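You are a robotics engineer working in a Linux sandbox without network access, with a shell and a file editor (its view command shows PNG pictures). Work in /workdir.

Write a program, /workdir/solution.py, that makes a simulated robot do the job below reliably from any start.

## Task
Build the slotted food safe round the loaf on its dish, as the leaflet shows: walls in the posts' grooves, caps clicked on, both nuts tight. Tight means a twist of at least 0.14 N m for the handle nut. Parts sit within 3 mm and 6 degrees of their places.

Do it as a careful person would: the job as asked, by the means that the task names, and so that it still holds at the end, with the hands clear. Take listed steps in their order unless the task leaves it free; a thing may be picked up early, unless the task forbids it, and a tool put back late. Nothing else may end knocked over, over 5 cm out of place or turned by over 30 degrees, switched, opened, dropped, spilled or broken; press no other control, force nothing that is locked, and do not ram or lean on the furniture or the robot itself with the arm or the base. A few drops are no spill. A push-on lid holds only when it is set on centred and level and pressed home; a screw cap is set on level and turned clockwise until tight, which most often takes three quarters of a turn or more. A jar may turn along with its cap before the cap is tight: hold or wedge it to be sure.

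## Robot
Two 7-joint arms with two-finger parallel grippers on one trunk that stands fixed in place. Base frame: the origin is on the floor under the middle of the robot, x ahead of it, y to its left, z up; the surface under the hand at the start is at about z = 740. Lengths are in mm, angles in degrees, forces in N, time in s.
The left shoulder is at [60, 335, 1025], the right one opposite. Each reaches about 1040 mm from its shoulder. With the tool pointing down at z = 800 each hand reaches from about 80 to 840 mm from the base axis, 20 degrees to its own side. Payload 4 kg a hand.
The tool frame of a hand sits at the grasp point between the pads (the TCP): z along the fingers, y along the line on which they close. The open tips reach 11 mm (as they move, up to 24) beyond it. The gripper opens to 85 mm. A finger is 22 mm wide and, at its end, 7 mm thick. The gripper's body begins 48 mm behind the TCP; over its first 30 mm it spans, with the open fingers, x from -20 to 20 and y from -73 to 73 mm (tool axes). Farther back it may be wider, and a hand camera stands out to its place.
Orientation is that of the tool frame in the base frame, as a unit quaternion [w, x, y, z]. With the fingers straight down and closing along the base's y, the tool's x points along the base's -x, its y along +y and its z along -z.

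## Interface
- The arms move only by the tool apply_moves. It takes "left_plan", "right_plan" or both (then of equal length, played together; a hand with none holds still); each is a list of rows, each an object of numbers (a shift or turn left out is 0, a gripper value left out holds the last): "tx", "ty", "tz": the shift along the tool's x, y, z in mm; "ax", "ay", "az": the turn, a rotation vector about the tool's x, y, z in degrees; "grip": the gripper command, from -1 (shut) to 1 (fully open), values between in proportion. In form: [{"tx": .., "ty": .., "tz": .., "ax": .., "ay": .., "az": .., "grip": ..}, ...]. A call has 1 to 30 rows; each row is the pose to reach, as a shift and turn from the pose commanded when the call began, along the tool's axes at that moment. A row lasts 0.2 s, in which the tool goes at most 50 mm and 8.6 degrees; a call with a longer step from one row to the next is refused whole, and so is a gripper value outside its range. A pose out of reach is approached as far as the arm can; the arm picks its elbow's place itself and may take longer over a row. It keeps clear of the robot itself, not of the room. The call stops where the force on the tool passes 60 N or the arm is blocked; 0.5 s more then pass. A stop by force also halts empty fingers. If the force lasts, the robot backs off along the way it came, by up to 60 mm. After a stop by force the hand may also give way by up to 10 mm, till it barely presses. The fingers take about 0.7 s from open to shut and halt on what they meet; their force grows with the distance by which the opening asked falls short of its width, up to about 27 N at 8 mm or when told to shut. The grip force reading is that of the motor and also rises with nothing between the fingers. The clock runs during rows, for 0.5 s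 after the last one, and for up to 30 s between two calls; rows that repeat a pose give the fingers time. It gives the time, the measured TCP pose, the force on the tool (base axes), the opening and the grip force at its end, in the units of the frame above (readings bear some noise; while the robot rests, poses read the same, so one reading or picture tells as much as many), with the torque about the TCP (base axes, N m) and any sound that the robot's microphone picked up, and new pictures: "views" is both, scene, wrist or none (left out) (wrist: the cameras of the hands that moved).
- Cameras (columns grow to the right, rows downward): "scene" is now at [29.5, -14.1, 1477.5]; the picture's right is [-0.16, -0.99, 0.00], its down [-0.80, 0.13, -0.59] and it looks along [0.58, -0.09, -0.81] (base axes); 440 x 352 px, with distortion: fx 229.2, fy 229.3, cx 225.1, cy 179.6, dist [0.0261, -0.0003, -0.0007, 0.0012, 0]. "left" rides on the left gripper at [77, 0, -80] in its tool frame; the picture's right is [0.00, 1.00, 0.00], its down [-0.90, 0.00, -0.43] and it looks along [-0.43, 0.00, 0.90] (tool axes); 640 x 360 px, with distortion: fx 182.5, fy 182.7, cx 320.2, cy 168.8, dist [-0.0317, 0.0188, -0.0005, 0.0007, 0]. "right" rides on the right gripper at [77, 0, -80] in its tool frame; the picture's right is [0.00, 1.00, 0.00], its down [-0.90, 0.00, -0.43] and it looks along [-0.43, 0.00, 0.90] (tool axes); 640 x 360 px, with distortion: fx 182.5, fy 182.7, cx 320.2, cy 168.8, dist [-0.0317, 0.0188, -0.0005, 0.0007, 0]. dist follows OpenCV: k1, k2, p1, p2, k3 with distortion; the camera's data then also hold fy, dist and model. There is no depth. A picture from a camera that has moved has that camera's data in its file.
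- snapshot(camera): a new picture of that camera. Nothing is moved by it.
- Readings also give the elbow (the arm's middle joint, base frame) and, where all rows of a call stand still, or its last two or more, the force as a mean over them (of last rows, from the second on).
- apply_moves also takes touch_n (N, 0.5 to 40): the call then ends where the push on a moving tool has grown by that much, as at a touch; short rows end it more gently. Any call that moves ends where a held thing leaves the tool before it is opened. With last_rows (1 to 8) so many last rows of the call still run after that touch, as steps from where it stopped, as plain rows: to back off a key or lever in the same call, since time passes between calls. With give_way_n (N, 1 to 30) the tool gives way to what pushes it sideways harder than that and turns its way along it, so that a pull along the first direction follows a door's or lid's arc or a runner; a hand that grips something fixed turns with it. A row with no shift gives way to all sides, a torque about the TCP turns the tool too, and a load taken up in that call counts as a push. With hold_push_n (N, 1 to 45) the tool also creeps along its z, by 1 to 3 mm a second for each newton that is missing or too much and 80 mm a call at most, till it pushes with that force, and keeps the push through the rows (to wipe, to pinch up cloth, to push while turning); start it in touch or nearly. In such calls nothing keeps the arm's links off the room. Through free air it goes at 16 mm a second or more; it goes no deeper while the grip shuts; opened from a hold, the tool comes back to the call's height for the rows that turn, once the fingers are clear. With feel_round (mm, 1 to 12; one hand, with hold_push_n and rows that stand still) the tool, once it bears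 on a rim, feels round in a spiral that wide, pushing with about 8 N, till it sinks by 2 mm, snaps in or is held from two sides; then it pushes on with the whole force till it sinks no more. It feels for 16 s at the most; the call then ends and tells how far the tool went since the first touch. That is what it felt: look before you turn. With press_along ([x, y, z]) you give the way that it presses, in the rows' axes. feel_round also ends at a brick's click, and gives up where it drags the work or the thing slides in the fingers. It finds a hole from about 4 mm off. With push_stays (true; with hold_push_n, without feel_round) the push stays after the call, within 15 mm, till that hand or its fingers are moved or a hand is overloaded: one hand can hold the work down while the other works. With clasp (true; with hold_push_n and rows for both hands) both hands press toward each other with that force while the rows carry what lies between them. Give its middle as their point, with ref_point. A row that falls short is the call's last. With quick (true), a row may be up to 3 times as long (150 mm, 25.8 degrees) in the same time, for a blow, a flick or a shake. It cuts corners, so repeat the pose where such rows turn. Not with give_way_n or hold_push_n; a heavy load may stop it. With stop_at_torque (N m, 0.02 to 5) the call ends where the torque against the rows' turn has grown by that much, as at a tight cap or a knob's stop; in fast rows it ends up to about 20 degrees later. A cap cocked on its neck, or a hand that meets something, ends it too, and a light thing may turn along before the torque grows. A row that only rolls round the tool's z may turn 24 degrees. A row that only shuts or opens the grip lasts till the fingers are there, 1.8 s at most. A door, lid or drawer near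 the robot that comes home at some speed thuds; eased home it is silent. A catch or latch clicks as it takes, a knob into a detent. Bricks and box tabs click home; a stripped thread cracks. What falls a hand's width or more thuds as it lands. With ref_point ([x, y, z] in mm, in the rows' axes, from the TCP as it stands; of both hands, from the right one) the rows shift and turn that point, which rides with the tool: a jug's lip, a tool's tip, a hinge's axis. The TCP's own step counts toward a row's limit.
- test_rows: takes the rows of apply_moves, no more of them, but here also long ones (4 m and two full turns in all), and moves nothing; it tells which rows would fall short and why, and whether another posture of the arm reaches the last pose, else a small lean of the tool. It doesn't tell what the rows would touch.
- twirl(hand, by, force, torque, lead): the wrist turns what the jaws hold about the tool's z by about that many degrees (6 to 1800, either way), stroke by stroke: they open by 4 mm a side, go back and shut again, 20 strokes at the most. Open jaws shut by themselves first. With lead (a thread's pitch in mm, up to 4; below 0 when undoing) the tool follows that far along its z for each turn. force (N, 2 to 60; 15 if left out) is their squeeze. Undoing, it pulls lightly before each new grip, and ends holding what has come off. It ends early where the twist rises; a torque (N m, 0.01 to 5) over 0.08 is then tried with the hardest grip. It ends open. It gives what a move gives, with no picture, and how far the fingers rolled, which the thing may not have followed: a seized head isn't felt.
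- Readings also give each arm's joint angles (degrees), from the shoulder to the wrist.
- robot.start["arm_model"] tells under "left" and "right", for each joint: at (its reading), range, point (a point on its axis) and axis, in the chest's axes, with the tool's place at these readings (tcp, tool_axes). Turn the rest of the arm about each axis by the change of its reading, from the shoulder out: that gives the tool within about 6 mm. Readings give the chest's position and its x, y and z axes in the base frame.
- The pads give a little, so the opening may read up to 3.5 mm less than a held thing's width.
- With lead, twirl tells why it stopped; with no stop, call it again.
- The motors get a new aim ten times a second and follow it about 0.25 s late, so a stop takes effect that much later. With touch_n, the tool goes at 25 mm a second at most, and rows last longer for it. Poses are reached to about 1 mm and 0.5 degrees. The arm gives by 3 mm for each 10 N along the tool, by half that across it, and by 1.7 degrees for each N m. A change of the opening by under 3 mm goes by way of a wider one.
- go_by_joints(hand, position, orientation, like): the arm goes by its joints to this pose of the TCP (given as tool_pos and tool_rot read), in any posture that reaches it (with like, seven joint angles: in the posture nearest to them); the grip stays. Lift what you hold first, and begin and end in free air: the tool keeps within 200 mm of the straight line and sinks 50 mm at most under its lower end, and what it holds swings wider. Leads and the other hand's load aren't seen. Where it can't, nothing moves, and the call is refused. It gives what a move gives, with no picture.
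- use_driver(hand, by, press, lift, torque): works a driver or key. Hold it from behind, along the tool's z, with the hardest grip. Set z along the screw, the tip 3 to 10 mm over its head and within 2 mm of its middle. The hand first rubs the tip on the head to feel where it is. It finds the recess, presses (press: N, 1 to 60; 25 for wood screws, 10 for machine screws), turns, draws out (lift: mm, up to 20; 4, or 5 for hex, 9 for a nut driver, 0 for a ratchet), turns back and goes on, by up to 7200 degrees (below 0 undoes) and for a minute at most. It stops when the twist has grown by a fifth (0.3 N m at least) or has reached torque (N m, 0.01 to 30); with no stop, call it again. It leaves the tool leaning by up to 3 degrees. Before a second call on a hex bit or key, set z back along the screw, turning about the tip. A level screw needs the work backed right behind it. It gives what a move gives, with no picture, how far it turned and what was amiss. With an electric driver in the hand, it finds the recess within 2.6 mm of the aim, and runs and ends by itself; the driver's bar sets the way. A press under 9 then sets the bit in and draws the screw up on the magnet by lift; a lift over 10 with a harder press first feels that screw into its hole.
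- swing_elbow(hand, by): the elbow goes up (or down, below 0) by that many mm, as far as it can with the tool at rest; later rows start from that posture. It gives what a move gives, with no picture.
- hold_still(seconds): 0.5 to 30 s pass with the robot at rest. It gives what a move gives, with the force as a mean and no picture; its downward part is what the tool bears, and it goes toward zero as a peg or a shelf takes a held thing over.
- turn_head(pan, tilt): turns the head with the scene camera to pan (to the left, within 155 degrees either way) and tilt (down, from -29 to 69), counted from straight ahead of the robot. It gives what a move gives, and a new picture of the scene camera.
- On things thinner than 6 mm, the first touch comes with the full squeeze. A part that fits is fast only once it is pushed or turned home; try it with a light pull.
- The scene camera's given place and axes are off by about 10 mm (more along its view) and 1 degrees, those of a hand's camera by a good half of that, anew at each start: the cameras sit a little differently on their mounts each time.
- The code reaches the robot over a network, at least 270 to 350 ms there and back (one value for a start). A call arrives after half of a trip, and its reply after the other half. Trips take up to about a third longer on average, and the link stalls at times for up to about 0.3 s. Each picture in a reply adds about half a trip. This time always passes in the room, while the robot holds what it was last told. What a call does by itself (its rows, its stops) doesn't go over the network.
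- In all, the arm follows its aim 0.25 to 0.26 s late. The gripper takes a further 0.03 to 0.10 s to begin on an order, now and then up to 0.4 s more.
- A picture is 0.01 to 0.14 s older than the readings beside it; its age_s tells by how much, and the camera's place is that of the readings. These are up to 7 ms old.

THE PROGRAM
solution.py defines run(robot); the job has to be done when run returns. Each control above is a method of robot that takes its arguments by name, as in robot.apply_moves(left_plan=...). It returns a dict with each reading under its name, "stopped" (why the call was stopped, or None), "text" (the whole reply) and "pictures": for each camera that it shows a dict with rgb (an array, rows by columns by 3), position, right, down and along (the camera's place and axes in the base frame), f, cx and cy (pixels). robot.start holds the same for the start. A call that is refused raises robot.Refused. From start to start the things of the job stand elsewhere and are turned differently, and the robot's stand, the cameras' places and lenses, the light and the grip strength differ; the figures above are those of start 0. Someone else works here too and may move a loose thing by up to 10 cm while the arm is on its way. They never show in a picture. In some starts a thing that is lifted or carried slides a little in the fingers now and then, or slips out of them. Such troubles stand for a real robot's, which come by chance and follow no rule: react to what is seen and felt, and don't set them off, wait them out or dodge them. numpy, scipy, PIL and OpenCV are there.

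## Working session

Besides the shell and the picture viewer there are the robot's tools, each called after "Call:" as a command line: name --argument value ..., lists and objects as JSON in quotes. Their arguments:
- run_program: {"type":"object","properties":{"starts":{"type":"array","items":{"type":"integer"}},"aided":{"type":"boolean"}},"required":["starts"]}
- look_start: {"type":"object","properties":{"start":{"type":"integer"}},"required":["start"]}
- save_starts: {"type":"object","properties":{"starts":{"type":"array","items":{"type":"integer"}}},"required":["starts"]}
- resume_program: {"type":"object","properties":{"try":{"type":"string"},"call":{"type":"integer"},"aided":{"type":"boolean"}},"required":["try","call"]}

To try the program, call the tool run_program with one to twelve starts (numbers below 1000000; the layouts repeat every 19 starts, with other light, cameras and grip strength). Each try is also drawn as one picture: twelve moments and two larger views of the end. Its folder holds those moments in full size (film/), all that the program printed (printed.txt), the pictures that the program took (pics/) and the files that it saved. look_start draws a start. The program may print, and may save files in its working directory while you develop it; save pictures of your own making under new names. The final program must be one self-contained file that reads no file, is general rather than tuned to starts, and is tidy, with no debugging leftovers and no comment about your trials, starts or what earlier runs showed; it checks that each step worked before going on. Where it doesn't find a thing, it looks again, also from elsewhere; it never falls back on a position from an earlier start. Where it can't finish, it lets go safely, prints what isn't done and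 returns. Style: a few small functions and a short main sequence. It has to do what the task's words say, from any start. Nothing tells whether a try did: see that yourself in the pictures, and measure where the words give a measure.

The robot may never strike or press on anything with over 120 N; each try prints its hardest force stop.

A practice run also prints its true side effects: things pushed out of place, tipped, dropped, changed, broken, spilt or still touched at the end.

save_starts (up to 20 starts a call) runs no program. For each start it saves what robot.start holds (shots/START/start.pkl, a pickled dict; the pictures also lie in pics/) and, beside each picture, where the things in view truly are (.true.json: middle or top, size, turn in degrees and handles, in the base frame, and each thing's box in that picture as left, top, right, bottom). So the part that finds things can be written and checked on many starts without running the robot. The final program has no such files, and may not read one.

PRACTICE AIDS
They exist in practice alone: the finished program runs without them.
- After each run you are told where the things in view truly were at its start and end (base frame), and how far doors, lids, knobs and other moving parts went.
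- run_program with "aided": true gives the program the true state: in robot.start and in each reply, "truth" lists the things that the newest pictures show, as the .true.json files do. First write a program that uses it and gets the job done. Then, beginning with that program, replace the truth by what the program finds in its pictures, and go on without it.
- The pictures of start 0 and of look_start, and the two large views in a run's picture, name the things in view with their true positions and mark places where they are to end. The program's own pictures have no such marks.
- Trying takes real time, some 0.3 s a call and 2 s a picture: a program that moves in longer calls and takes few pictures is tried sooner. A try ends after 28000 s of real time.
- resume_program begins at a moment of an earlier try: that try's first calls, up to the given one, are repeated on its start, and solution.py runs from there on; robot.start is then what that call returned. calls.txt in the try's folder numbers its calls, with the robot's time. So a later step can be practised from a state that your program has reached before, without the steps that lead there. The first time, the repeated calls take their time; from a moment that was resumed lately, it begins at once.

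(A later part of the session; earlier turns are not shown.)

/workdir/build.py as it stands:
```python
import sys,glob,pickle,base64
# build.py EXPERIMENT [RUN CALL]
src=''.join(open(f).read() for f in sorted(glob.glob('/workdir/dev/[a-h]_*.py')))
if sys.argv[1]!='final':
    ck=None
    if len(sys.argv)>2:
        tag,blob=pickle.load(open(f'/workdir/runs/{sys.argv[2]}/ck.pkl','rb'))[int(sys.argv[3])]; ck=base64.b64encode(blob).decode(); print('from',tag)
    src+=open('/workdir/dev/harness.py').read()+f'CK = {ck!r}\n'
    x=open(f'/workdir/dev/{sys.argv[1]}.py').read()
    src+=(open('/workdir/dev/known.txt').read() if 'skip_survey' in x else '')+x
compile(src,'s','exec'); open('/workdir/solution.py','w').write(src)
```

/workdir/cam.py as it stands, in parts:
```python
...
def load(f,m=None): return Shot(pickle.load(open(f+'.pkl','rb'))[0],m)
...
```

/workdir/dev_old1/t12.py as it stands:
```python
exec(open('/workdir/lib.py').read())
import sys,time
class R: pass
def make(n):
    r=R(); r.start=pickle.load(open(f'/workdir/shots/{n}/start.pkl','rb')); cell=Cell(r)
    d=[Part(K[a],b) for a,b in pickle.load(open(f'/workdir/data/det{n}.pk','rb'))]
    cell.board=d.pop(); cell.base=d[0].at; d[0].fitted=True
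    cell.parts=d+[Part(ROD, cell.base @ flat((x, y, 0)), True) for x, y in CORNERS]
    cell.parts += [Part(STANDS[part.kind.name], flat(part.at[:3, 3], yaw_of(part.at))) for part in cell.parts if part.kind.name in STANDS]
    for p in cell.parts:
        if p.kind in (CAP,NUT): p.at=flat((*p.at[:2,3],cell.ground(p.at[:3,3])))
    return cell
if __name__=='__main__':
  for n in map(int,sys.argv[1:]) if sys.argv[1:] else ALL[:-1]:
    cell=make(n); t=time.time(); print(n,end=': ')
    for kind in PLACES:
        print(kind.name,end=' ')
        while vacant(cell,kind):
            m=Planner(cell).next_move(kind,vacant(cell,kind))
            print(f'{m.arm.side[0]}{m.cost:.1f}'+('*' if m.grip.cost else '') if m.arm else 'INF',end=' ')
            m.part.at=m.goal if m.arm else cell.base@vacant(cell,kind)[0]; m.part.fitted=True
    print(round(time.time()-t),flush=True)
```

```bash
cd /workdir && cat dev/g_plan.py; for x in x4 x5 x8 x11 x12; do echo "--- $x"; cat dev/$x.py; done; cat brief.sh short.sh
```

```text
# ---------------------------------------------------------------- choosing hand and grip

@dataclass(eq=False)
class Grip:
    tool: np.ndarray                # in the part's frame
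    width: float
    cost: float

    @property
    def gape(self):
        return min(self.width + (18 if self.width > 40 else 13), 85.2)


def grip_set(point, width, depth, leans, turns=(0,), tilts=(0,), aside=(0,)):
    """Grips on a point, with the tips so much past it: leaning about the closing line, round the part, tilted across it."""
    return [Grip(pose(point, (tilt, 0, 0)) @ pointing_down((0, 0, 0), turn, lean) @ pose((x, 0, depth - tip(width))),
                 width, min(abs(lean), 45) / 50 + abs(tilt) / 30 + abs(x) / 4 + 0.3 * (depth < 3))
            for turn, tilt, lean, x in itertools.product(turns, tilts, leans, aside)]


def either_way(*values):
    return [sign * value for value in values for sign in (-1, 1)]


LEANS = [0, *either_way(10, 20, 30), -45]
GRIPS = {DISH: grip_set((0, 39.5, 11), 4, 5, (0, -10, 10), (0, 180)),
         LOAF: grip_set((0, 0, 26), 52, 9, LEANS),
         POST: grip_set((0, 0, 70), 20, 15, LEANS, (0, 90, 180, 270)),
         WALL: grip_set((0, 0, 73), 3, 13, LEANS),
         ROOF: grip_set((0, 0, 11), 14, 4.5, (0, -10, 10)),
         CAP: grip_set((0, 0, 9), 17, 5, (0, *either_way(12, 24))),
         HANDLE: grip_set((0, 0, 45), 12, 11, LEANS, tilts=(0, *either_way(15, 30))),
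         NUT: grip_set((0, 0, 7), 20.5, 4.5, (0,), aside=(0, -3.5, 3.5)) + grip_set((0, 0, 7), 20.5, 2, either_way(12, 24), aside=(0, -3.5, 3.5))}
ODD_GRIPS = {CAP: grip_set((0, 0, 8.5), 17, 2, either_way(12, 24, 35, 45, 58, 75, 122, 135, 150), aside=(0, -3, 3)),
             NUT: grip_set((0, 0, 7.5), 20.5, 2, either_way(35, 45, 58), aside=(0, -3.5, 3.5)),
             POST: [grip for z in (68, 45) for grip in grip_set((0, 0, z), 20, 2, (30, 45, 60, 90, -60, -90), (0, 90, 180, 270))]}
PASSING_GRIPS = {WALL: grip_set((45, 0, 42), 84, 0.7, (0,), (0, 180), either_way(90))
                 + grip_set((58, 0, 22), 3, 10, (-90,)) + grip_set((58, 0, 22), 3, 10, (90,), (180,)),
                 HANDLE: grip_set((58, 0, 3), 6, 4, (0,), (0, 180), either_way(90))}
MEETING = (430, 0, 990)

# where the parts belong in the base's frame (a nut: on the start of its thread), and from how high above they slide in
PLACES = {DISH: [flat((0, 0, PLATE))],
          LOAF: [flat((0, 0, PLATE + 4))],
          POST: [flat((x, y, PLATE), 180 + 90 * i) for i, (x, y) in enumerate(CORNERS)],
          WALL: [flat((0, 0, 0), 90 * i) @ flat((0, PITCH, PLATE)) for i in range(4)],
          ROOF: [flat((0, 0, ROOF_TOP - 4))],
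          CAP: [flat((x, y, ROOF_TOP)) for x, y in CORNERS],
          HANDLE: [flat((0, 0, ROOF_TOP))],
          NUT: [flat((x, 0, ROOF_TOP + 11.7)) for x in (-STUD, STUD)]}
ENTRY = {DISH: 4, LOAF: 13, POST: ROD_TOP - PLATE, WALL: 85, ROOF: 13, CAP: 9, HANDLE: 18, NUT: 6.5}


@dataclass
class Move:
    cost: float
    part: Part
    place: np.ndarray               # where the part is to end, in the base's frame
    arm: Arm = None
    grip: Grip = None
    start: np.ndarray = None
    goal: np.ndarray = None
    final: bool = False             # whether the goal is the place, and not a stop on the way
    onward: 'Move' = None           # the other hand's move, where the goal is in the air


def cheapest(moves):
    return min(moves, key=lambda move: move.cost)


class Planner:
    """Weighs moves for the things as they stand now."""

    def __init__(self, cell):
        self.cell, self.known = cell, {}

    def crowding(self, T, grip, part):
        """How tight it is for the hand at a pose and on its way up from there; infinite where it does not fit."""
        key = (T.round(2) + 0).tobytes(), grip.gape, part
            cloud = np.concatenate([carry(withdrawn(T, height), hand_points(round(grip.gape))) for height in (0, 12, 25, 45)]
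                                   + [carry(T, hand_points(round(grip.width)))])
            sunk = cloud[cloud[:, 2] < BOARD + 0.7]
            distances = np.array(self.cell.near(cloud, 10, [part]) + [self.cell.board.distance(sunk) - 1.5])
            fits = min(distances.min(), cloud[:, 2].min() - TABLE + 0.3) > 1
            spoilt = sum(norm((T - other)[:3, 3]) + norm(turn_of(inv(T) @ other)) < 25 for other in self.cell.spoilt)
            self.known[key] = 2 * (np.maximum(1 - np.sort(distances)[:3] / 10, 0) ** 2).sum() + 3 * spoilt if fits else np.inf

    @staticmethod
    def effort(arm, tools, lift):
        """What it costs the arm to be at these poses and so much above them."""
        strain = np.maximum(arm.strain(tools), arm.strain(raised(tools, lift)))
        twist = np.abs(arm.twist(tools) - arm.twist(arm.tool))
        return np.where((strain < 1) & (tools[:, 2, 2] < -0.45), 2 * strain ** 2 + twist / 1500 + 0.15 * arm.parked, np.inf)

    def easiest(self, poses, efforts, grip, part, limit):
        """Of these poses of a part, the one at which it is best held, with its cost."""
        best = limit, None
        for i in np.argsort(efforts):
            if efforts[i] >= best[0]:
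                break
            cost = efforts[i] + self.crowding(poses[i] @ grip.tool, grip, part)
            best = (cost, poses[i]) if cost < best[0] else best
        return best if best[1] is not None else (np.inf, None)

    def best(self, part, place, grips, starts, goals, lift, arms=None):
        """The cheapest move of a part from any of the starts to any of the goals."""
        starts, goals, best = np.reshape(starts, (-1, 4, 4)), np.reshape(goals, (-1, 4, 4)), Move(np.inf, part, place)
        for grip, arm in itertools.product(sorted(grips, key=lambda grip: grip.cost), arms or self.cell.arms):
            if grip.cost >= best.cost or not len(starts) * len(goals):
                break
            takes, puts = self.effort(arm, starts @ grip.tool, 45), self.effort(arm, goals @ grip.tool, lift)
            if grip.cost + takes.min() + puts.min() < best.cost:
                take, start = self.easiest(starts, takes, grip, part, best.cost - grip.cost - puts.min())
                put, goal = self.easiest(goals, puts, grip, part, best.cost - grip.cost - take if take < np.inf else 0)
                if goal is not None:
                    best = Move(grip.cost + take + put, part, place, arm, grip, start, goal)
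        return best

    def fitting(self, part, place, starts=None, arms=None):
        """A move right into the place. A post has to stand before that, to show its grooves."""
        kind = part.kind
        if starts is None:
            starts = [] if kind is POST and part.fallen else part.at @ kind.twins
        return replace(self.best(part, place, GRIPS[kind], starts, self.cell.base @ place @ kind.twins, ENTRY[kind] + 15, arms), final=True)

    def spots(self, part):
        """Free places on the board that both arms reach well."""
        radius = norm(part.kind.size[:2]) / 2
        points = carry(self.cell.board.at, [(x, y, 10) for x in range(-400, 401, 20) for y in range(-140, 141, 20)])
        free = np.array([min([90, *(np.array(self.cell.near(point[None], 90 + radius, [part])) - radius)]) for point in points])
        strain = sum(np.min([arm.strain(np.array([pointing_down(point + 40 * UP, yaw) for point in points])) for yaw in (-60, 60)], 0)
                     + np.abs(np.linalg.norm((points - arm.shoulder)[:, :2], axis=1) - 480) / 300 for arm in self.cell.arms)
        chosen = []
        for i in np.argsort(strain - free / 30):
            if free[i] > 15 and len(chosen) < 6 and all(norm(points[i] - other) > 70 for other in chosen):
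                chosen.append(points[i])
        return chosen

    def stopover(self, part, place, at):
        """A move from there to a free spot from which the part can go on: upright if it can be, else on its side."""
        kind = part.kind
        spots = [spot for spot in self.spots(part) if self.fitting(part, place, flat(spot) @ kind.twins).cost < 6][:3]
        ways = [([0], range(0, 360, 30)), (either_way(18), range(0, 360, 30)), (either_way(90, 108), either_way(60, 90, 120))]
        for tilts, yaws in ways if kind.tumbles else [ways[0], (either_way(90), either_way(60, 90, 120))] if kind is POST else ways[:1]:
            goals = [kind.resting(flat(spot, yaw) @ pose(turn=(0, tilt, 0)), BOARD) for spot in spots for yaw in yaws for tilt in tilts]
            move = self.best(part, place, GRIPS[kind] + ODD_GRIPS.get(kind, []), at @ kind.twins, goals, 30)
            if move.arm:
                break
        return move

    def handovers(self, part, place):
        """Moves that pass a fallen part in the air to the other hand, each hand leaning to its own side."""
        kind = part.kind
        spots = [flat(spot, yaw) for spot in self.spots(part) for yaw in range(0, 360, 90)] or self.cell.base @ place @ kind.twins
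        for giver, onward in [(arm, self.fitting(part, place, spots, [self.cell.other(arm)])) for arm in self.cell.arms]:
            for grip in PASSING_GRIPS[kind] if onward.arm else []:
                a, b = grip.tool[:3, 2], onward.grip.tool[:3, 2]
                turn = Rotation.align_vectors([-UP, (0, giver.sign, 0)], [a + b, b - a])[0].as_rotvec(degrees=True)
                goals = np.array([kind.centred(flat(MEETING, yaw) @ pose(turn=turn)) for yaw in range(-40, 41, 10)])
                efforts = self.effort(giver, goals @ grip.tool, 0) + self.effort(onward.arm, goals @ onward.grip.tool, 70)
                if efforts.min() < np.inf and cdist(*[carry(g.tool, hand_points(round(g.gape))) for g in (grip, onward.grip)]).min() > 15:
                    move = self.best(part, place, [grip], part.at @ kind.twins, goals[efforts.argmin()], 0, [giver])
                    yield replace(move, cost=move.cost + efforts.min() + onward.cost, onward=onward)

    def way(self, part, place):
        """The next move that brings a part toward a place. A small part in a tight spot is at last taken anyhow, as if it stood."""
        kind, move = part.kind, self.fitting(part, place)
        if move.cost < 4.5:
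            return move
        detours = list(self.handovers(part, place)) if kind in PASSING_GRIPS and part.fallen else []
        detours += [self.stopover(part, place, part.at)] if kind is not WALL else []
        if kind.tumbles and not move.arm and not detours[0].arm:
            detours.append(self.stopover(part, place, kind.centred(flat(kind.middle(part.at)))))
        return cheapest([move] + [replace(detour, cost=detour.cost + 3) for detour in detours])

    def next_move(self, kind, places):
        """The move of a part toward a place of the safe that leaves the other parts a way too."""
        table = [[self.fitting(part, place) for part in self.cell.loose(kind)] for place in places]
        moves = [table[i][j] for i, j in zip(*linear_sum_assignment([[min(move.cost, 99) for move in row] for row in table]))]
        return cheapest(moves if cheapest(moves).cost < 4.5 else [self.way(move.part, move.place) for move in moves])
--- x4
ANCHOR = True
--- x5

--- x8
ANCHOR = True
Cell.survey = lambda c: [arm.by_joints(arm.tool, arm.read('joint angles').tolist()) for arm in c.arms]
_build = build
def build(cell, kind):
    order = list(PLACES)
    if not any(cell.fitted(k) for k in order[order.index(kind) + 1:]): _build(cell, kind)
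--- x11
ANCHOR = True; LIMIT[:] = 12, 700
DROPS = []
_put = put
def put(cell, move):
    arm, part, kind = move.arm, move.part, move.part.kind
    if DROPS:
        xy, turn = DROPS.pop(0)
        if kind is POST: arm.go(raised(arm.aim, 80), 30)
        P = arm.aim @ arm.in_hand; P = moved(P, (xy[0] - P[0, 3], xy[1] - P[1, 3], 0))
        P = min([kind.resting(P @ pose(turn=s * np.array(turn)), BOARD + 5) for s in (-1, 1)], key=lambda P: arm.strain(P @ inv(arm.in_hand)))
        arm.travel(P @ inv(arm.in_hand)); arm.held = None
        arm.back_off(50, 60); cell.lose(part, arm.tool[:3, 3]); log('DROPPED', kind.name)
        raise Trouble(f'dropped {len(LOG)}')
    if kind is HANDLE:
        set_down(move, move.start); raise StopIteration
    _put(cell, move)
def attempts(cell, kind, n):
    have = len(cell.fitted(kind))
    for _ in range(n):
        try: bring(cell, kind)
        except Trouble as e:
            log('TROUBLE', e); let_go(cell)
            if 'nowhere' in str(e) or 'no hand' in str(e): return
        except StopIteration: return
        if len(cell.fitted(kind)) > have: return
def experiment(cell):
    for arm in cell.arms: arm.by_joints(arm.tool, arm.read('joint angles').tolist())
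    _next = Planner.next_move
    def next_move(self, kind, places):
        odd = [p for p in cell.loose(kind) if p.fallen]
        return self.way(odd[0], places[0]) if odd else _next(self, kind, places)
    Planner.next_move = next_move
    DROPS[:] = [((450, -330), (55, 0, 0))]; attempts(cell, HANDLE, 2)
    DROPS[:] = [((560, 110), (30, 0, 0))]; attempts(cell, WALL, 3)
--- x12
ANCHOR = True; LIMIT[:] = 12, 260
def experiment(cell):
    for arm in cell.arms: arm.by_joints(arm.tool, arm.read('joint angles').tolist())
    move = Planner(cell).next_move(WALL, vacant(cell, WALL)); sight(cell, move); move = Planner(cell).way(move.part, move.place); take(cell, move)
    arm, part = move.arm, move.part
    P = arm.aim @ arm.in_hand; P = moved(P, (560 - P[0, 3], 130 - P[1, 3], 0))
    P = min([WALL.resting(P @ pose(turn=(s * 30, 0, 0)), BOARD + 5) for s in (-1, 1)], key=lambda P: arm.strain(P @ inv(arm.in_hand)))
    arm.travel(P @ inv(arm.in_hand)); arm.held = None; arm.back_off(50, 60)
    def truth():
        arm.look(); t = [t for t in cell.robot.truth if t['name'] == 'slotted wall' and t['tilt'] > 30]
        log('TRUTH', [(x['centre'], x['yaw'], x['tilt']) for x in t]); return t
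    arm.travel(pointing_down((530, 130, 830), 90), 85)
    for press, close in ((2.5, 81), (0, 81), (2.5, 63), (2.5, 78)):
        t = truth()[0]
        part.at = WALL.resting(WALL.centred(flat(t['centre'], t['yaw']) @ pose(turn=(90, 0, 0))), BOARD)
        shot = Shot0[0]; part.at = cell.settled(WALL, fit([shot], WALL, part.at, (2, 0, 2, 0, 3, 0)).at)
        goal = min([part.at @ tw @ g.tool for tw in WALL.twins for g in PASSING_GRIPS[WALL][:4] if (part.at @ tw @ g.tool)[2, 2] < -0.9], key=lambda T: norm(as_row(inv(arm.tool) @ T)))
        log('TEST', press, close); arm.travel(raised(goal, 25), 85.2); arm.settle()
        straddle(arm, goal)
        if press: arm.go(raised(arm.aim, -press))
        truth(); arm.jaws(close); truth()
        if arm.opening > 82:
            arm.go(raised(arm.aim, 12), 3); truth()
            if arm.opening > 82: arm.jaws(63); truth()
            arm.go(raised(arm.aim, -9), 3, touch_n=3)
        arm.back_off(50, 85.2); ck(cell, 'test')
#!/bin/bash
# brief.sh RUN: events and contact moves only
./short.sh $1 400 | sed -e "s/'press_along[^}]*}/}/" -e 's/ F \[[^]]*\]//' -e 's/ turn \[[^]]*\]//' -e 's/ base None//' | grep -v -E '^#[0-9]+ t[0-9]+ (apply|go_by) . [0-9]* ?\[[^a-z]*op [0-9. ]*(e [^a-z]*)?$' | cut -c1-${2:-130}
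#!/bin/bash
# short.sh RUN [width]: the log without noise
sed -e 's/ M \[[^]]*\]//' -e 's/stopped in row \([0-9]*\) ([a-z]* hand): TOUCH/TOUCH@\1/' -e "s/{'touch_n': /{t/" -e 's/  */ /g' -e 's/\[ /[/g' -e 's/ \]/]/g' -e 's/\. / /g' -e 's/\.\]/]/g' /workdir/runs/$1/log.txt | grep -v -E '^#[0-9]+ look' | cut -c1-${2:-260}
```

```bash
cd /workdir && cat dev/t37.py | head -40; ./short.sh 028_start120 200 | head -60; ls runs | tail -5
```

```text
exec(open('/workdir/dev/t12.py').read().split("if __name__")[0])
kind=K[sys.argv[1]]; rng=np.random.default_rng(int(sys.argv[2])); ok=tot=0
for n in ALL[:-1]:
    cell=make(n)
    for k in PLACES:
        if k is kind: break
        for p,pl in zip(cell.loose(k),PLACES[k]): p.at,p.fitted=cell.base@pl,True
    m=KIT[kind]-1
    for p,pl in list(zip(cell.loose(kind),PLACES[kind]))[:m]: p.at,p.fitted=cell.base@pl,True
    part=cell.loose(kind)[0]; p0=part.at[:3,3].copy()
    for _ in range(200):
        f=rng.random(); xy=p0*f+cell.base[:3,3]*(1-f)+rng.normal(0,50,3)
        fall=LYING[kind][1][0] if kind in LYING else (0,90,0)
        T=kind.resting(kind.centred(flat(xy,rng.random()*360)@pose(turn=fall)),BOARD)
        pts=carry(T,kind.skin)
        if min(cell.near(pts,5,[part])+[5])>0 and cell.board.distance(np.array([[*xy[:2],745]]))<0: break
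    else: print(n,'no place'); continue
    part.at=cell.settled(kind,T); t=time.time(); mv=Planner(cell).way(part,vacant(cell,kind)[0]); tot+=1; ok+=mv.arm is not None
    print(n,m,xy[:2].round(),f'near {min(cell.near(pts,60,[part])+[60]):.0f} cost {mv.cost:.1f}',*((mv.arm.side,'final' if mv.final else 'pass' if mv.onward else 'stop',f'lean {180-tilt_of(mv.start@mv.grip.tool):.0f} {180-tilt_of(mv.goal@mv.grip.tool):.0f}',vec(mv.goal).round()) if mv.arm else ()),f'{time.time()-t:.1f}s',flush=True)
print(ok,tot)
#133 t324 go_by r [646.6 3.2 884.8] F [-0.2 0.1 0.7] op 33.10 0.10 
#134 t325 go_by l [327.8 600.9 1028] F [0 -0.2 -0.4] op 16.80 0.00 
SIGHT wall left 0.31 [502.3 269.7 750.1]
#135 t331 apply r 24 [329.6 -601.4 1028] F [0.7 1.4 1.1] op 33.10 0.10 e [0.1 -1.5 -2] 0.2
#136 t335 apply l 17 [503.2 271 877.4] F [-0.2 -0.6 0.2] op 15.90 0.10 e [-2.9 0.9 -1.6] 0.2
 fit wall share 0.98 106 shift [0 0.3 -0] turn [0 0 0.1] at [502.3 270 750.1] yaw 90.03
 VS wall [0.2 -0 0 0 2.6 3] base None
TAKE wall left 0.00 grip 0.00 [502.3 270 750.1] tilt 2.63 lean 2.63 -> [0 75 12 0 0 -0] lean 0.00
#138 t338 apply l 5 [506.9 271.7 877.8] F [0.3 -0.2 0.3] op 15.90 0.10 e [-1.3 1.3 -1.2] 0.1
#139 t339 go_by l [507.9 270.1 879.2] F [-0.8 -0.1 -0.2] op 15.90 0.10 
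#140 t342 apply l 10 {t6} [505.8 270.1 835.3] F [1 -0.3 -1] op 15.90 0.10 e [-0.4 -0.3 1.3] 0.2
#141 t344 apply l 1 [505.9 270.1 835.5] F [-0.6 -0.8 -1.2] op 2.50 17.60 e [-0.3 -0.3 1.5] 0.2
#142 t345 apply l 3 [507.4 269.8 874.3] F [0.1 -0.6 -0.8] op 2.50 17.60 e [1.2 -0.6 0.3] 0.2
#143 t349 apply l 16 [521.5 130 833.6] F [-0.5 -0.5 2.9] op 3.10 18.40 e [0.9 -0.1 2] 0.5
#144 t352 apply l 5 [496.7 128.9 878.3] F [0.7 -0.2 -0.7] op 60.00 0.10 e [-0.9 -1.2 2.3] 0.3
#145 t355 apply l 8 [529.7 131 830.8] F [1 0.2 0.6] op 85.30 0.00 e [-0.3 0.6 1] 0.2
TRUTH [([526.0, 130.0, 762.0], -98.0, 90)]
 fit wall share 0.58 196 shift [2.6 1 0] turn [0 -0 1.2] at [570.1 125.1 751.5] yaw -96.76
TEST 2.50 81
#147 t358 apply l 7 [534.6 177.4 787.9] F [0.3 0.5 -0.5] op 85.30 0.00 e [0.9 2.3 0.5] 0.1
#148 t359 go_by l [533.5 174.8 787] F [0.3 -1.2 0.1] op 85.30 0.00 
#149 t362 apply l 11 {t3} [528.7 175.7 764.8] F [0.6 -0.2 0] op 85.30 0.40 TOUCH@11 e [0.1 -0 0] 0.2
#150 t365 apply l 9 {t20} [538.5 174.7 761.1] F [0.7 0 0.4] op 85.30 0.60 e [-0.2 0.2 -0] 0.3
#151 t366 apply l 1 [538.6 174.7 760.8] F [-1.2 0.1 5.7] op 85.30 0.50 e [-0.1 0.2 2.2] 0.2
TRUTH [([531.0, 129.0, 762.0], -100.0, 90)]
#153 t368 apply l 1 [538.7 174.7 761.2] F [-2.3 1.4 6.2] op 85.30 11.20 e [0 0.2 2.6] 0.1
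TRUTH [([531.0, 129.0, 762.0], -100.0, 90)]
#155 t370 apply l 4 [537.7 174.7 770.2] F [-0.4 -0.5 -0.6] op 85.30 11.70 e [-1 0.2 -0.4] 0.2
TRUTH [([530.0, 129.0, 771.0], -100.0, 90)]
#157 t372 apply l 1 [537.6 174.6 771.1] F [-0.2 1.4 0.3] op 85.30 22.40 e [-1.1 0.1 0.5] 0.2
TRUTH [([530.0, 129.0, 771.0], -100.0, 90)]
#159 t374 apply l 3 {t3} [539.7 175.3 761.5] F [1.1 0.2 -1.4] op 85.30 22.20 e [1 0.8 -0.1] 0.1
#160 t376 apply l 5 [539.2 174.3 812.4] F [-0.1 -1.1 0.3] op 85.30 0.20 e [0.5 -0.2 0.8] 0.2
== CK 160 test wall 89 cpu 2
TRUTH [([531.0, 130.0, 762.0], -100.0, 91)]
 fit wall share 0.57 207 shift [3 0.2 0] turn [0 -0 2.6] at [575.3 122.9 751.5] yaw -97.36
TEST 0 81
#162 t379 apply l 5 [537.5 173.6 789.7] F [-1.1 0.1 0.5] op 85.30 0.10 e [-1.9 0.3 2.1] 0.2
#163 t380 go_by l [539.8 173.4 787.7] F [0.5 -1.7 0.3] op 85.30 0.00 
#164 t383 apply l 11 {t3} [533.5 173.7 764.7] F [-0.2 -1.1 0.9] op 85.30 0.00 TOUCH@11 e [-0.8 -0.2 0] 0.2
#165 t386 apply l 9 {t20} [544.4 172.8 761.4] F [0 0.8 -1.4] op 85.30 0.00 e [0 0.2 0.4] 0.2
TRUTH [([537.0, 130.0, 762.0], -99.0, 91)]
#167 t388 apply l 1 [544.4 172.9 761.8] F [0.8 0.2 1.5] op 84.40 10.30 e [0 0.3 0.8] 0.2
TRUTH [([537.0, 130.0, 762.0], -99.0, 91)]
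#169 t390 apply l 4 [545.1 172.6 773.3] F [0.3 0.3 0.1] op 84.40 10.30 e [0.7 -0 0.3] 0.2
TRUTH [([538.0, 129.0, 773.0], -99.0, 91)]
#171 t393 apply l 1 [545 172.5 772.8] F [-0.9 -0.7 -1.4] op 84.40 22.60 e [0.6 -0.1 -0.2] 0.2
TRUTH [([538.0, 129.0, 773.0], -99.0, 91)]
#173 t395 apply l 3 {t3} [544.1 172.9 764.6] F [0.1 -0.3 -0.2] op 84.40 22.10 e [-0.3 0.3 0.6] 0.2
#174 t397 apply l 5 [545.1 172 814.8] F [0.1 -0.1 0.3] op 85.20 0.00 e [0.7 -0.6 0.8] 0.2
== CK 174 test wall 124 cpu 3
TRUTH [([537.0, 129.0, 762.0], -99.0, 91)]
 fit wall share 0.55 199 shift [3.8 0.5 0] turn [0 -0 2.2] at [582.3 122.9 751.5] yaw -96.75
TEST 2.50 63
#176 t399 apply l 5 [546.2 173.4 788.4] F [0.3 -0.3 0.4] op 85.20 0.00 e [0.4 0.6 0.7] 0.2
#177 t403 apply l 11 {t3} [540.9 173.1 764.6] F [-1.4 0.6 0.4] op 85.20 0.00 TOUCH@11 e [0.3 -0.3 -0] 0.3
#178 t405 apply l 9 {t20} [551.2 172.4 761.8] F [0.2 1.1 0.2] op 85.20 0.00 e [0.5 0.2 0.9] 0.3
#179 t406 apply l 1 [551.3 171.6 760.9] F [1 1.2 2.1] op 85.20 0.00 e [0.6 -0.6 2.5] 0.1
TRUTH [([544.0, 128.0, 762.0], -100.0, 91)]
#181 t408 apply l 1 [551.6 171.3 761.4] F [-1.8 1.5 5.2] op 85.20 20.20 e [0.9 -0.9 3] 0.2
024_start120
025_start120
026_start120
027_start120
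028_start120
```

```bash
cd /workdir && python3 - <<'E'
import pickle
ck=pickle.load(open('runs/016_start120/ck.pkl','rb'))
d=pickle.loads(ck[132][1])
import numpy as np
for p in d['parts']:
    print(p['kind'],p['at'][:3,3].round(),p['fitted'],round(np.degrees(np.arctan2(p['at'][1,0],p['at'][0,0]))))
E
./short.sh 027_start120 200 | grep -A14 'TAKE wall' | tail -40
```

```text
base [573. -71. 750.] True 90
rod [499.   4. 750.] True 90
rod [ 497. -146.  750.] True 90
rod [ 647. -147.  750.] True 90
rod [648.   3. 750.] True 90
leaflet [771. -91. 740.] False -78
wall [371. 270. 750.] False 90
wall [502. 270. 750.] False 90
wall [457. 270. 750.] False 90
wall [413. 270. 750.] False 90
post [499.   4. 762.] True -90
post [ 497. -146.  762.] True 0
post [ 647. -147.  762.] True 90
post [648.   3. 762.] True 180
roof [ 588. -305.  750.] False 93
dish [573. -71. 762.] True 90
loaf [573. -71. 766.] True 90
handle [543.  69. 750.] False 171
cap [721. 198. 740.] False 47
cap [721. 373. 740.] False 47
cap [359.  73. 750.] False 47
cap [478. 402. 740.] False 24
nut [610. 382. 740.] False 171
nut [538. 249. 750.] False 152
rack [371. 270. 750.] False 90
rack [502. 270. 750.] False 90
rack [457. 270. 750.] False 90
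rack [413. 270. 750.] False 90
pin [388.  30. 750.] False -91
pin [ 388. -144.  750.] False 1
pin [388. -28. 750.] False 180
pin [388. -86. 750.] False 90
#177 t454 apply l 3 [506 271.6 873.9] F [0.1 -0.2 -0.7] op 2.60 17.30 e [-0.2 1.1 -0.1] 0.2
#178 t458 apply l 16 [521 113.7 830.1] F [-0.2 1.1 -0.2] op 2.60 18.00 e [0.1 1.6 -0.8] 0.1
#179 t461 apply l 5 [496.8 112.2 876.8] F [0.1 0.5 0.2] op 60.30 0.10 e [-1.1 0.1 1.5] 0.1
DROPPED wall
!! TROUBLE in bring dropped 68
TROUBLE dropped 68
LET_GO
#180 t463 apply l 5 [474.4 111.3 921.7] F [-0.4 0.3 0.6] op 66.30 0.00 e [-0.5 -0.7 2] 0.1
#181 t466 apply l 7 [496.9 111.9 920.4] F [0.1 0.4 -0.2] op 85.30 0.10 e [0.1 -0.3 0.6] 0.1
#183 t469 apply l 10 [497.6 111.8 920.4] F [0.1 0.5 -0.7] op 85.30 0.00 e [0.8 -0.4 0.5] 0.1
#185 t474 apply l 16 [497.6 111.6 920.7] F [0.2 -0.2 -0.1] op 85.30 0.10 e [0.7 -0.6 0.8] 0.1
DISCOVER wall 3 cpu 6 [525.5 110.2 751.5] tilt 90.00 yaw 91.09
--
TAKE wall right 6.92 grip 3.30 [567.5 111.6 751.5] tilt 90.00 lean 0.00 -> PASS [41 138 210 33 39 95] lean 45.00
#192 t501 apply r 6 [528 64.8 808.8] F [-0.1 0 -0.7] op 84.90 0.10 e [2.1 -1.1 1.4] 0.2
#193 t502 go_by r [525.5 66.1 807.6] F [0.1 -0.3 -0.3] op 84.90 0.10 
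#194 t507 apply r 15 {t3} [531.5 66.3 764.9] F [-0.6 0.1 1.4] op 84.90 0.00 TOUCH@15 e [0.5 0.3 -0] 0.3
#195 t509 apply r 9 {t20} [522.3 65.8 760.9] F [1 0 1.1] op 84.90 0.20 e [1.4 -0 -0.3] 0.2
#196 t511 apply r 1 [522.4 67.8 770.2] F [-2.6 -0.3 15.2] op 64.40 5.10 e [0 0 0] 0.0 JOINTS [18 68 -55 67 54 69 20] model [0 56 230] short True
!! TROUBLE in take the fingers missed the wall
TROUBLE the fingers missed the wall
LET_GO
#197 t514 apply r 5 [520.5 66.1 810] F [0.3 -0.3 0.2] op 69.80 0.10 e [0 0 0] 0.0 JOINTS [18 65 -56 66 51 72 21] model [0 60 230] short True
SIGHT wall left 7.10 [483.5 110 751.5]
#198 t521 apply r 28 [328.2 -598.6 1030.2] F [0.2 0.3 -0.9] op 69.80 0.00 e [-1.3 1.3 0.4] 0.3 JOINTS [-97 44 -97 96 44 91 78] model [0 72 304] short False
#199 t527 apply l 23 [523.1 111.8 814.5] F [-0.9 -0.1 0.1] op 85.30 0.10 e [-2.4 0.5 1.6] 0.3
#201 t530 apply l 10 [521.1 110.8 815.5] F [-0.5 0.1 0.5] op 85.30 0.10 e [-4.4 -0.5 2.6] 0.3
 fit wall share 1.00 468 shift [0.1 1.2 -0.1] turn [0.1 -0.9 -0.4] at [483.6 111.2 751.4] yaw 90.70
--
TAKE wall left 7.11 grip 3.30 [567.6 112.2 751.5] tilt 90.00 lean 0.00 -> PASS [99 139 210 -37 -31 76] lean 45.00
#203 t534 apply l 6 [521.3 158.5 809.2] F [-0.5 -0.4 -0.6] op 85.30 0.10 e [-3.8 1.4 1.8] 0.1
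#204 t535 go_by l [524.6 156.8 806.9] F [0.5 -0.1 0.8] op 85.30 0.00 
#205 t539 apply l 16 {t3} [520.4 157.3 764.9] F [1.1 0.1 1.4] op 85.30 0.10 TOUCH@16 e [0.5 0.3 0] 0.2
#206 t542 apply l 9 {t20} [529.9 157.6 761.1] F [0.5 0.5 0] op 85.30 0.20 e [-0.2 0.4 -0.1] 0.2
#207 t544 apply l 1 [532.2 155.4 770.3] F [-2.6 0.3 14.6] op 63.90 5.10 e [0 0 0] 0.0 JOINTS [5 49 -25 94 27 44 47] model [0 41 111] short True
!! TROUBLE in take the fingers missed the wall
TROUBLE the fingers missed the wall
LET_GO
#208 t547 apply l 5 [530.3 156.1 811] F [0 -0.5 -0.4] op 69.90 0.10 e [0 0 0] 0.0 JOINTS [4 45 -27 93 25 48 49] model [0 46 111] short True
== CK 208 end wall 357 cpu 33
```

```bash
cd /workdir && sed -i 's/(560 - P\[0, 3\], 130 - P\[1, 3\], 0)/(650 - P[0, 3], 165 - P[1, 3], 0)/; s/pointing_down((530, 130, 830), 90)/pointing_down((610, 165, 830), 90)/; s/((2.5, 81), (0, 81), (2.5, 63), (2.5, 78))/((2.5, 81), (5, 81), (0, 81), (5, 63))/' dev/x12.py && python3 build.py x12 016_start120 132
```

```text
from post
```

Call:
resume_program --try "016_start120" --call 132 --aided true

```text
start 120: the program ran to its end; ended at 425 s after 59 calls; force stops 0; side effects: none; picture: runs/029_start120/film.png
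truly, at the start (base frame, mm): cake dish middle [397.0, -270.0, 758.0], turned -86.0 degrees; carrot cake loaf middle [480.0, -486.0, 770.0], turned 47.0 degrees; corner post middle [387.0, 30.0, 792.0], turned -90.0 degrees; corner post middle [387.0, -28.0, 792.0], turned -180.0 degrees; corner post middle [387.0, -86.0, 792.0], turned 90.0 degrees; corner post middle [387.0, -144.0, 792.0], turned 0.0 degrees; slotted wall middle [369.0, 270.0, 792.0], turned -90.0 degrees; slotted wall middle [414.0, 270.0, 792.0], turned -90.0 degrees; slotted wall middle [459.0, 270.0, 792.0], turned -90.0 degrees; slotted wall middle [504.0, 270.0, 792.0], turned -90.0 degrees; slotted roof middle [587.0, -305.0, 761.0], turned -87.0 degrees; bow handle middle [542.0, 69.0, 776.0], turned -9.0 degrees; rod cap middle [721.0, 374.0, 748.0], turned 81.0 degrees; rod cap middle [721.0, 198.0, 748.0], turned 130.0 degrees; rod cap middle [477.0, 402.0, 748.0], turned 154.0 degrees; rod cap middle [358.0, 73.0, 758.0], turned -35.0 degrees
truly, at the end (base frame, mm): cake dish middle [573.0, -71.0, 770.0], turned -90.0 degrees; carrot cake loaf middle [573.0, -71.0, 786.0], turned -90.0 degrees; corner post middle [498.0, 4.0, 804.0], turned -90.0 degrees; corner post middle [647.0, -146.0, 804.0], turned 90.0 degrees; corner post middle [648.0, 3.0, 804.0], turned -180.0 degrees; corner post middle [497.0, -146.0, 804.0], turned 0.0 degrees; slotted wall middle [370.0, 270.0, 792.0], turned -90.0 degrees; slotted wall middle [415.0, 270.0, 792.0], turned -90.0 degrees; slotted wall middle [460.0, 270.0, 792.0], turned -90.0 degrees; slotted wall middle [653.0, 170.0, 751.0], turned -84.0 degrees; slotted roof middle [587.0, -305.0, 761.0], turned -87.0 degrees; bow handle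 middle [542.0, 69.0, 776.0], turned -9.0 degrees; food safe base middle [573.0, -71.0, 805.0], turned -90.0 degrees; food safe board middle [512.0, -70.0, 760.0], turned -90.0 degrees; leaflet middle [860.0, -70.0, 873.0], turned -77.0 degrees
```

```bash
cd /workdir && ./short.sh 029_start120 200 | tail -n +14
```

```text
#143 t348 apply l 13 [608.3 165.4 830.6] F [-0.3 -0.2 -0.3] op 3.10 18.20 e [-1.7 -0.3 -0.9] 0.1
#144 t351 apply l 5 [584.8 164.1 878.1] F [-0.4 0.1 0.2] op 59.90 0.00 e [-1.9 -1.6 2.3] 0.1
#145 t354 apply l 7 [609.8 165 829.9] F [-0.7 -0.7 0] op 85.30 0.00 e [-0.2 -0.4 0.1] 0.2
TRUTH [([616.0, 166.0, 751.0], -90.0, 90)]
 fit wall share 1.00 219 shift [0.7 0 0] turn [0 0 0.4] at [658.7 166 751.5] yaw -89.56
TEST 2.50 81
#147 t357 apply l 6 [618.4 122.9 784.9] F [0.3 -1.2 0.1] op 85.30 0.00 e [1.3 1.8 -2.6] 0.2
#148 t358 go_by l [617.4 120.8 787.5] F [0.7 -0.2 -0.7] op 85.30 0.00 
#149 t361 apply l 11 {t3} [611.7 120.9 765.2] F [-0.1 -0.8 0.4] op 85.30 0.40 TOUCH@11 e [-0.2 -0.2 -0] 0.2
#150 t364 apply l 9 {t20} [622.5 121.8 760.8] F [-0.5 0.2 1.4] op 85.30 0.30 e [0.4 0.7 -0.7] 0.2
#151 t365 apply l 1 [622.4 121.4 760.5] F [-1.1 1.2 4.3] op 85.30 0.10 e [0.3 0.3 1.5] 0.1
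TRUTH [([621.0, 167.0, 751.0], -88.0, 90)]
#153 t367 apply l 1 [622.8 120.9 761.7] F [-0.6 0.6 4.3] op 84.60 9.60 e [0.7 -0.2 2.7] 0.2
TRUTH [([621.0, 167.0, 751.0], -88.0, 90)]
#155 t369 apply l 4 [621.1 120.6 765.3] F [-0.3 -0.1 -0.1] op 84.60 0.00 stopped in row 4 (left hand): the held thing left the tool; the commanded pose is now the measured one e [0 0 0] 0.0
TRUTH [([622.0, 167.0, 751.0], -89.0, 90)]
#157 t371 apply l 1 [622.4 120.1 770.6] F [0.2 -0.7 6.6] op 64.30 4.20 e [1.3 -0.5 5.3] 0.0
TRUTH [([626.0, 167.0, 751.0], -88.0, 90)]
#159 t374 apply l 3 {t3} [622.3 120.6 771] F [-0.3 0.7 1.6] op 62.50 0.20 TOUCH@2 e [1.2 0 5.7] 0.1
#160 t376 apply l 5 [621.5 120.2 821.2] F [0.3 0.2 -0.4] op 85.20 0.00 e [0.4 -0.4 5.9] 0.1
== CK 160 test wall 93 cpu 2
TRUTH [([625.0, 167.0, 751.0], -88.0, 90)]
 fit wall share 1.00 191 shift [0.8 0.1 0] turn [0 0 0.1] at [667.7 168.6 751.5] yaw -87.87
TEST 5 81
#162 t378 apply l 5 [626.3 123.3 794.1] F [-0.2 -0.8 1] op 85.20 0.10 e [-1.1 0.9 6.5] 0.5
#163 t380 go_by l [627.3 122.7 787.6] F [0.6 -0.3 -0.3] op 85.20 0.10 
#164 t383 apply l 11 {t3} [622 122.5 764.5] F [-0.4 1 0.5] op 85.20 0.40 TOUCH@11 e [-0.2 0.3 -0] 0.3
#165 t386 apply l 9 {t20} [632.6 122.9 761.2] F [-0.3 0.2 0.9] op 85.20 0.10 e [0.2 0.3 0.4] 0.3
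#166 t387 apply l 1 [632.8 123.1 760.8] F [-1.5 1.3 5.8] op 85.50 0.30 e [0.4 0.5 5] 0.2
TRUTH [([630.0, 168.0, 751.0], -86.0, 90)]
#168 t389 apply l 1 [633.3 122.9 762.2] F [-3.4 2.1 8.4] op 83.10 9.30 e [0.9 0.3 6.4] 0.6
TRUTH [([631.0, 168.0, 751.0], -86.0, 90)]
#170 t391 apply l 4 [633.3 122 764.6] F [0.8 0.2 0] op 81.10 0.10 stopped in row 4 (left hand): the held thing left the tool; the commanded pose is now the measured one e [0 0 0] 0.0
TRUTH [([632.0, 167.0, 751.0], -86.0, 90)]
#172 t393 apply l 3 {t3} [633.8 121.8 764.3] F [-0.4 -0.2 1.4] op 81.10 0.20 TOUCH@3 e [0.5 -0.2 0] 0.0
#173 t396 apply l 5 [633.3 121.2 813.2] F [-0.3 -0.1 0] op 85.20 0.10 e [0.5 -0.8 -1.1] 0.3
== CK 173 test wall 143 cpu 2
TRUTH [([632.0, 167.0, 751.0], -86.0, 90)]
 fit wall share 0.99 198 shift [0.7 0 0] turn [-0 -0 -0.3] at [674.6 170 751.5] yaw -86.33
TEST 0 81
#175 t398 apply l 5 [635.9 123.2 786] F [-0.2 -0.3 -0.1] op 85.20 0.20 e [0.5 0.5 -1.5] 0.2
#176 t401 apply l 11 {t3} [630.2 121.5 764.6] F [0.4 -0.6 1] op 85.20 0.30 TOUCH@11 e [-0.1 -0.9 -0] 0.3
#177 t404 apply l 9 {t20} [640.2 124 761.6] F [-0.2 0.7 0.4] op 85.20 0.10 e [-0.2 1 0.7] 0.2
TRUTH [([636.0, 170.0, 751.0], -85.0, 90)]
#179 t406 apply l 1 [640.7 123.7 763.8] F [-1.1 0.7 2.3] op 81.90 1.80 e [0.3 0.7 2.9] 0.2
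TRUTH [([637.0, 170.0, 751.0], -86.0, 90)]
#181 t408 apply l 5 [639.1 124.2 811.9] F [-0.4 -0.3 0.2] op 85.10 0.10 e [-1.3 1.2 1] 0.2
== CK 181 test wall 167 cpu 3
TRUTH [([637.0, 169.0, 751.0], -86.0, 90)]
 fit wall share 1.00 200 shift [0.4 1.1 0] turn [0 0 0.4] at [679.3 173 751.5] yaw -85.61
TEST 5 63
#183 t411 apply l 5 [642.2 125.7 786.4] F [0.4 0 -0.7] op 84.90 0.00 e [1.5 0.5 -1.1] 0.3
#184 t412 go_by l [641 124.5 788] F [-0.4 -0.5 0.6] op 85.00 0.10 
#185 t415 apply l 11 {t3} [635.6 124.4 764.6] F [0 0 2.3] op 85.00 0.70 e [0.1 -0.4 2.5] 0.2
#186 t418 apply l 9 {t20} [644.5 125 760.7] F [-2.5 0.4 5.8] op 85.80 1.00 e [-1.2 -0.6 2.2] 0.2
#187 t419 apply l 1 [644.6 125 760.6] F [-5.2 1.7 12.4] op 85.80 1.10 e [-1.1 -0.6 7.1] 0.2
TRUTH [([640.0, 170.0, 751.0], -84.0, 90)]
#189 t421 apply l 1 [647.2 124.3 764.3] F [-4.2 0.2 15.8] op 79.00 22.50 e [0 0 0] 0.0 JOINTS [14 58 -12 66 13 55 58] model [0 55 114] short True
TRUTH [([646.0, 170.0, 751.0], -85.0, 90)]
#191 t425 apply l 5 [645.9 125 805.6] F [0.4 -1 -0.2] op 85.20 0.00 e [-0 0.8 -8.7] 1.4
== CK 191 test wall 210 cpu 3
== CK 191 end wall 210 cpu 3
```

```bash
cd /workdir && grep -l "left the tool" runs/*/log.txt runs/*/printed.txt 2>/dev/null; for f in $(grep -l "left the tool" runs/*/log.txt); do r=$(basename $(dirname $f)); echo "== $r"; ./short.sh $r 170 | grep -B4 "left the tool" | head -24; done; ls runs
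```

```text
runs/013_start10/log.txt
runs/019_start120/log.txt
runs/022_start120/log.txt
runs/029_start120/log.txt
runs/013_start10/printed.txt
== 013_start10
#250 t531 apply l 3 [403.8 384.9 775] F [0 0.8 0.4] op 30.00 0.10 
#251 t533 apply l 3 {t6} [403.6 386 767.9] F [0.2 0.1 0.3] op 30.00 0.10 
#252 t534 apply l 1 [403.7 386 768] F [-0.3 0.4 0.6] op 17.10 38.80 
#253 t536 apply l 3 [405 385.9 798.8] F [0.2 0.3 0.2] op 17.10 39.20 
#254 t540 apply l 23 [571.6 41 923.5] F [-1.5 -1.2 -1.9] op 0.00 31.60 stopped in row 20 (left hand): the held thing left the tool; the commanded pose is now the measured
--
 arm.travel(raised(arm.base @ move.goal @ inv(arm.in_hand), entry + 15))
 ~~~~~~~~~~^^^^^^^^^^^^^^^^^^^^^^^^^^^^^^^^^^^^^^^^^^^^^^^^^^^^^^^^^^^^^
 File "solution.py", line 585, in travel
 raise Trouble(f'the {self.side} hand did not get through: {self.cell.state["stopped"]}')
<run_path>.Trouble: the left hand did not get through: stopped in row 20 (left hand): the held thing left the tool; the commanded pose is now the measured one
== 019_start120
#185 t461 apply r 6 [367.9 264.7 874.8] F [-0.2 0.4 0.5] op 15.50 0.10 e [-3.1 -3.4 -4.1] 0.5
#186 t464 apply r 10 {t6} [368.3 265.4 828.6] F [0.2 -0.6 -0.4] op 15.50 0.00 e [-2.7 -2.7 -5.3] 0.5
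#187 t466 apply r 1 [368.7 265.4 828.7] F [1.5 -0.4 -0.1] op 3.30 17.90 e [-2.3 -2.7 -5.2] 0.6
#188 t467 apply r 3 [369.5 266.7 868.3] F [0.9 0.6 -0.5] op 2.60 17.80 e [-1.5 -1.4 -5.6] 0.3
#189 t470 apply r 17 [513.2 96.8 968.8] F [2.6 -3.1 -0.8] op 0.00 19.00 stopped in row 10 (right hand): the held thing left the tool; the commanded pose is now the measur
== 022_start120
#277 t685 apply l 29 [596 222.8 825.4] F [0.2 0 0.5] op 20.40 22.20 e [0 0 0] 0.0
#278 t686 apply l 12 [596.2 222.1 826.1] F [0.5 -1.2 -0.2] op 20.40 22.40 e [0 0 0] 0.0
!! TROUBLE in set_down the left hand did not get through: None
SET_DOWN [608.9 378.1 750.6]
#279 t690 apply l 30 [605.5 330.3 824.9] F [-0.1 2.2 -0.3] op 0.00 18.00 stopped in row 18 (left hand): the held thing left the tool; the commanded pose is now the measur
== 029_start120
#151 t365 apply l 1 [622.4 121.4 760.5] F [-1.1 1.2 4.3] op 85.30 0.10 e [0.3 0.3 1.5] 0.1
TRUTH [([621.0, 167.0, 751.0], -88.0, 90)]
#153 t367 apply l 1 [622.8 120.9 761.7] F [-0.6 0.6 4.3] op 84.60 9.60 e [0.7 -0.2 2.7] 0.2
TRUTH [([621.0, 167.0, 751.0], -88.0, 90)]
#155 t369 apply l 4 [621.1 120.6 765.3] F [-0.3 -0.1 -0.1] op 84.60 0.00 stopped in row 4 (left hand): the held thing left the tool; the commanded pose is now the measure
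--
#166 t387 apply l 1 [632.8 123.1 760.8] F [-1.5 1.3 5.8] op 85.50 0.30 e [0.4 0.5 5] 0.2
TRUTH [([630.0, 168.0, 751.0], -86.0, 90)]
#168 t389 apply l 1 [633.3 122.9 762.2] F [-3.4 2.1 8.4] op 83.10 9.30 e [0.9 0.3 6.4] 0.6
TRUTH [([631.0, 168.0, 751.0], -86.0, 90)]
#170 t391 apply l 4 [633.3 122 764.6] F [0.8 0.2 0] op 81.10 0.10 stopped in row 4 (left hand): the held thing left the tool; the commanded pose is now the measured one e
002_start1
003_start7
005_start18
006_start18
007_start0
007_start4
008_start1
008_start10
008_start11
008_start2
008_start3
008_start5
008_start6
008_start8
008_start9
009_start2
009_start32
009_start42
010_start12
010_start14
010_start15
010_start16
010_start17
010_start18
010_start7
010_start9
011_start10
012_start10
013_start10
014_start14
015_start12
015_start18
015_start2
015_start3
015_start32
015_start4
015_start5
015_start6
015_start9
016_start120
017_start120
018_start120
019_start120
020_start120
021_start120
022_start120
023_start120
024_start120
025_start120
026_start120
027_start120
028_start120
029_start120
```

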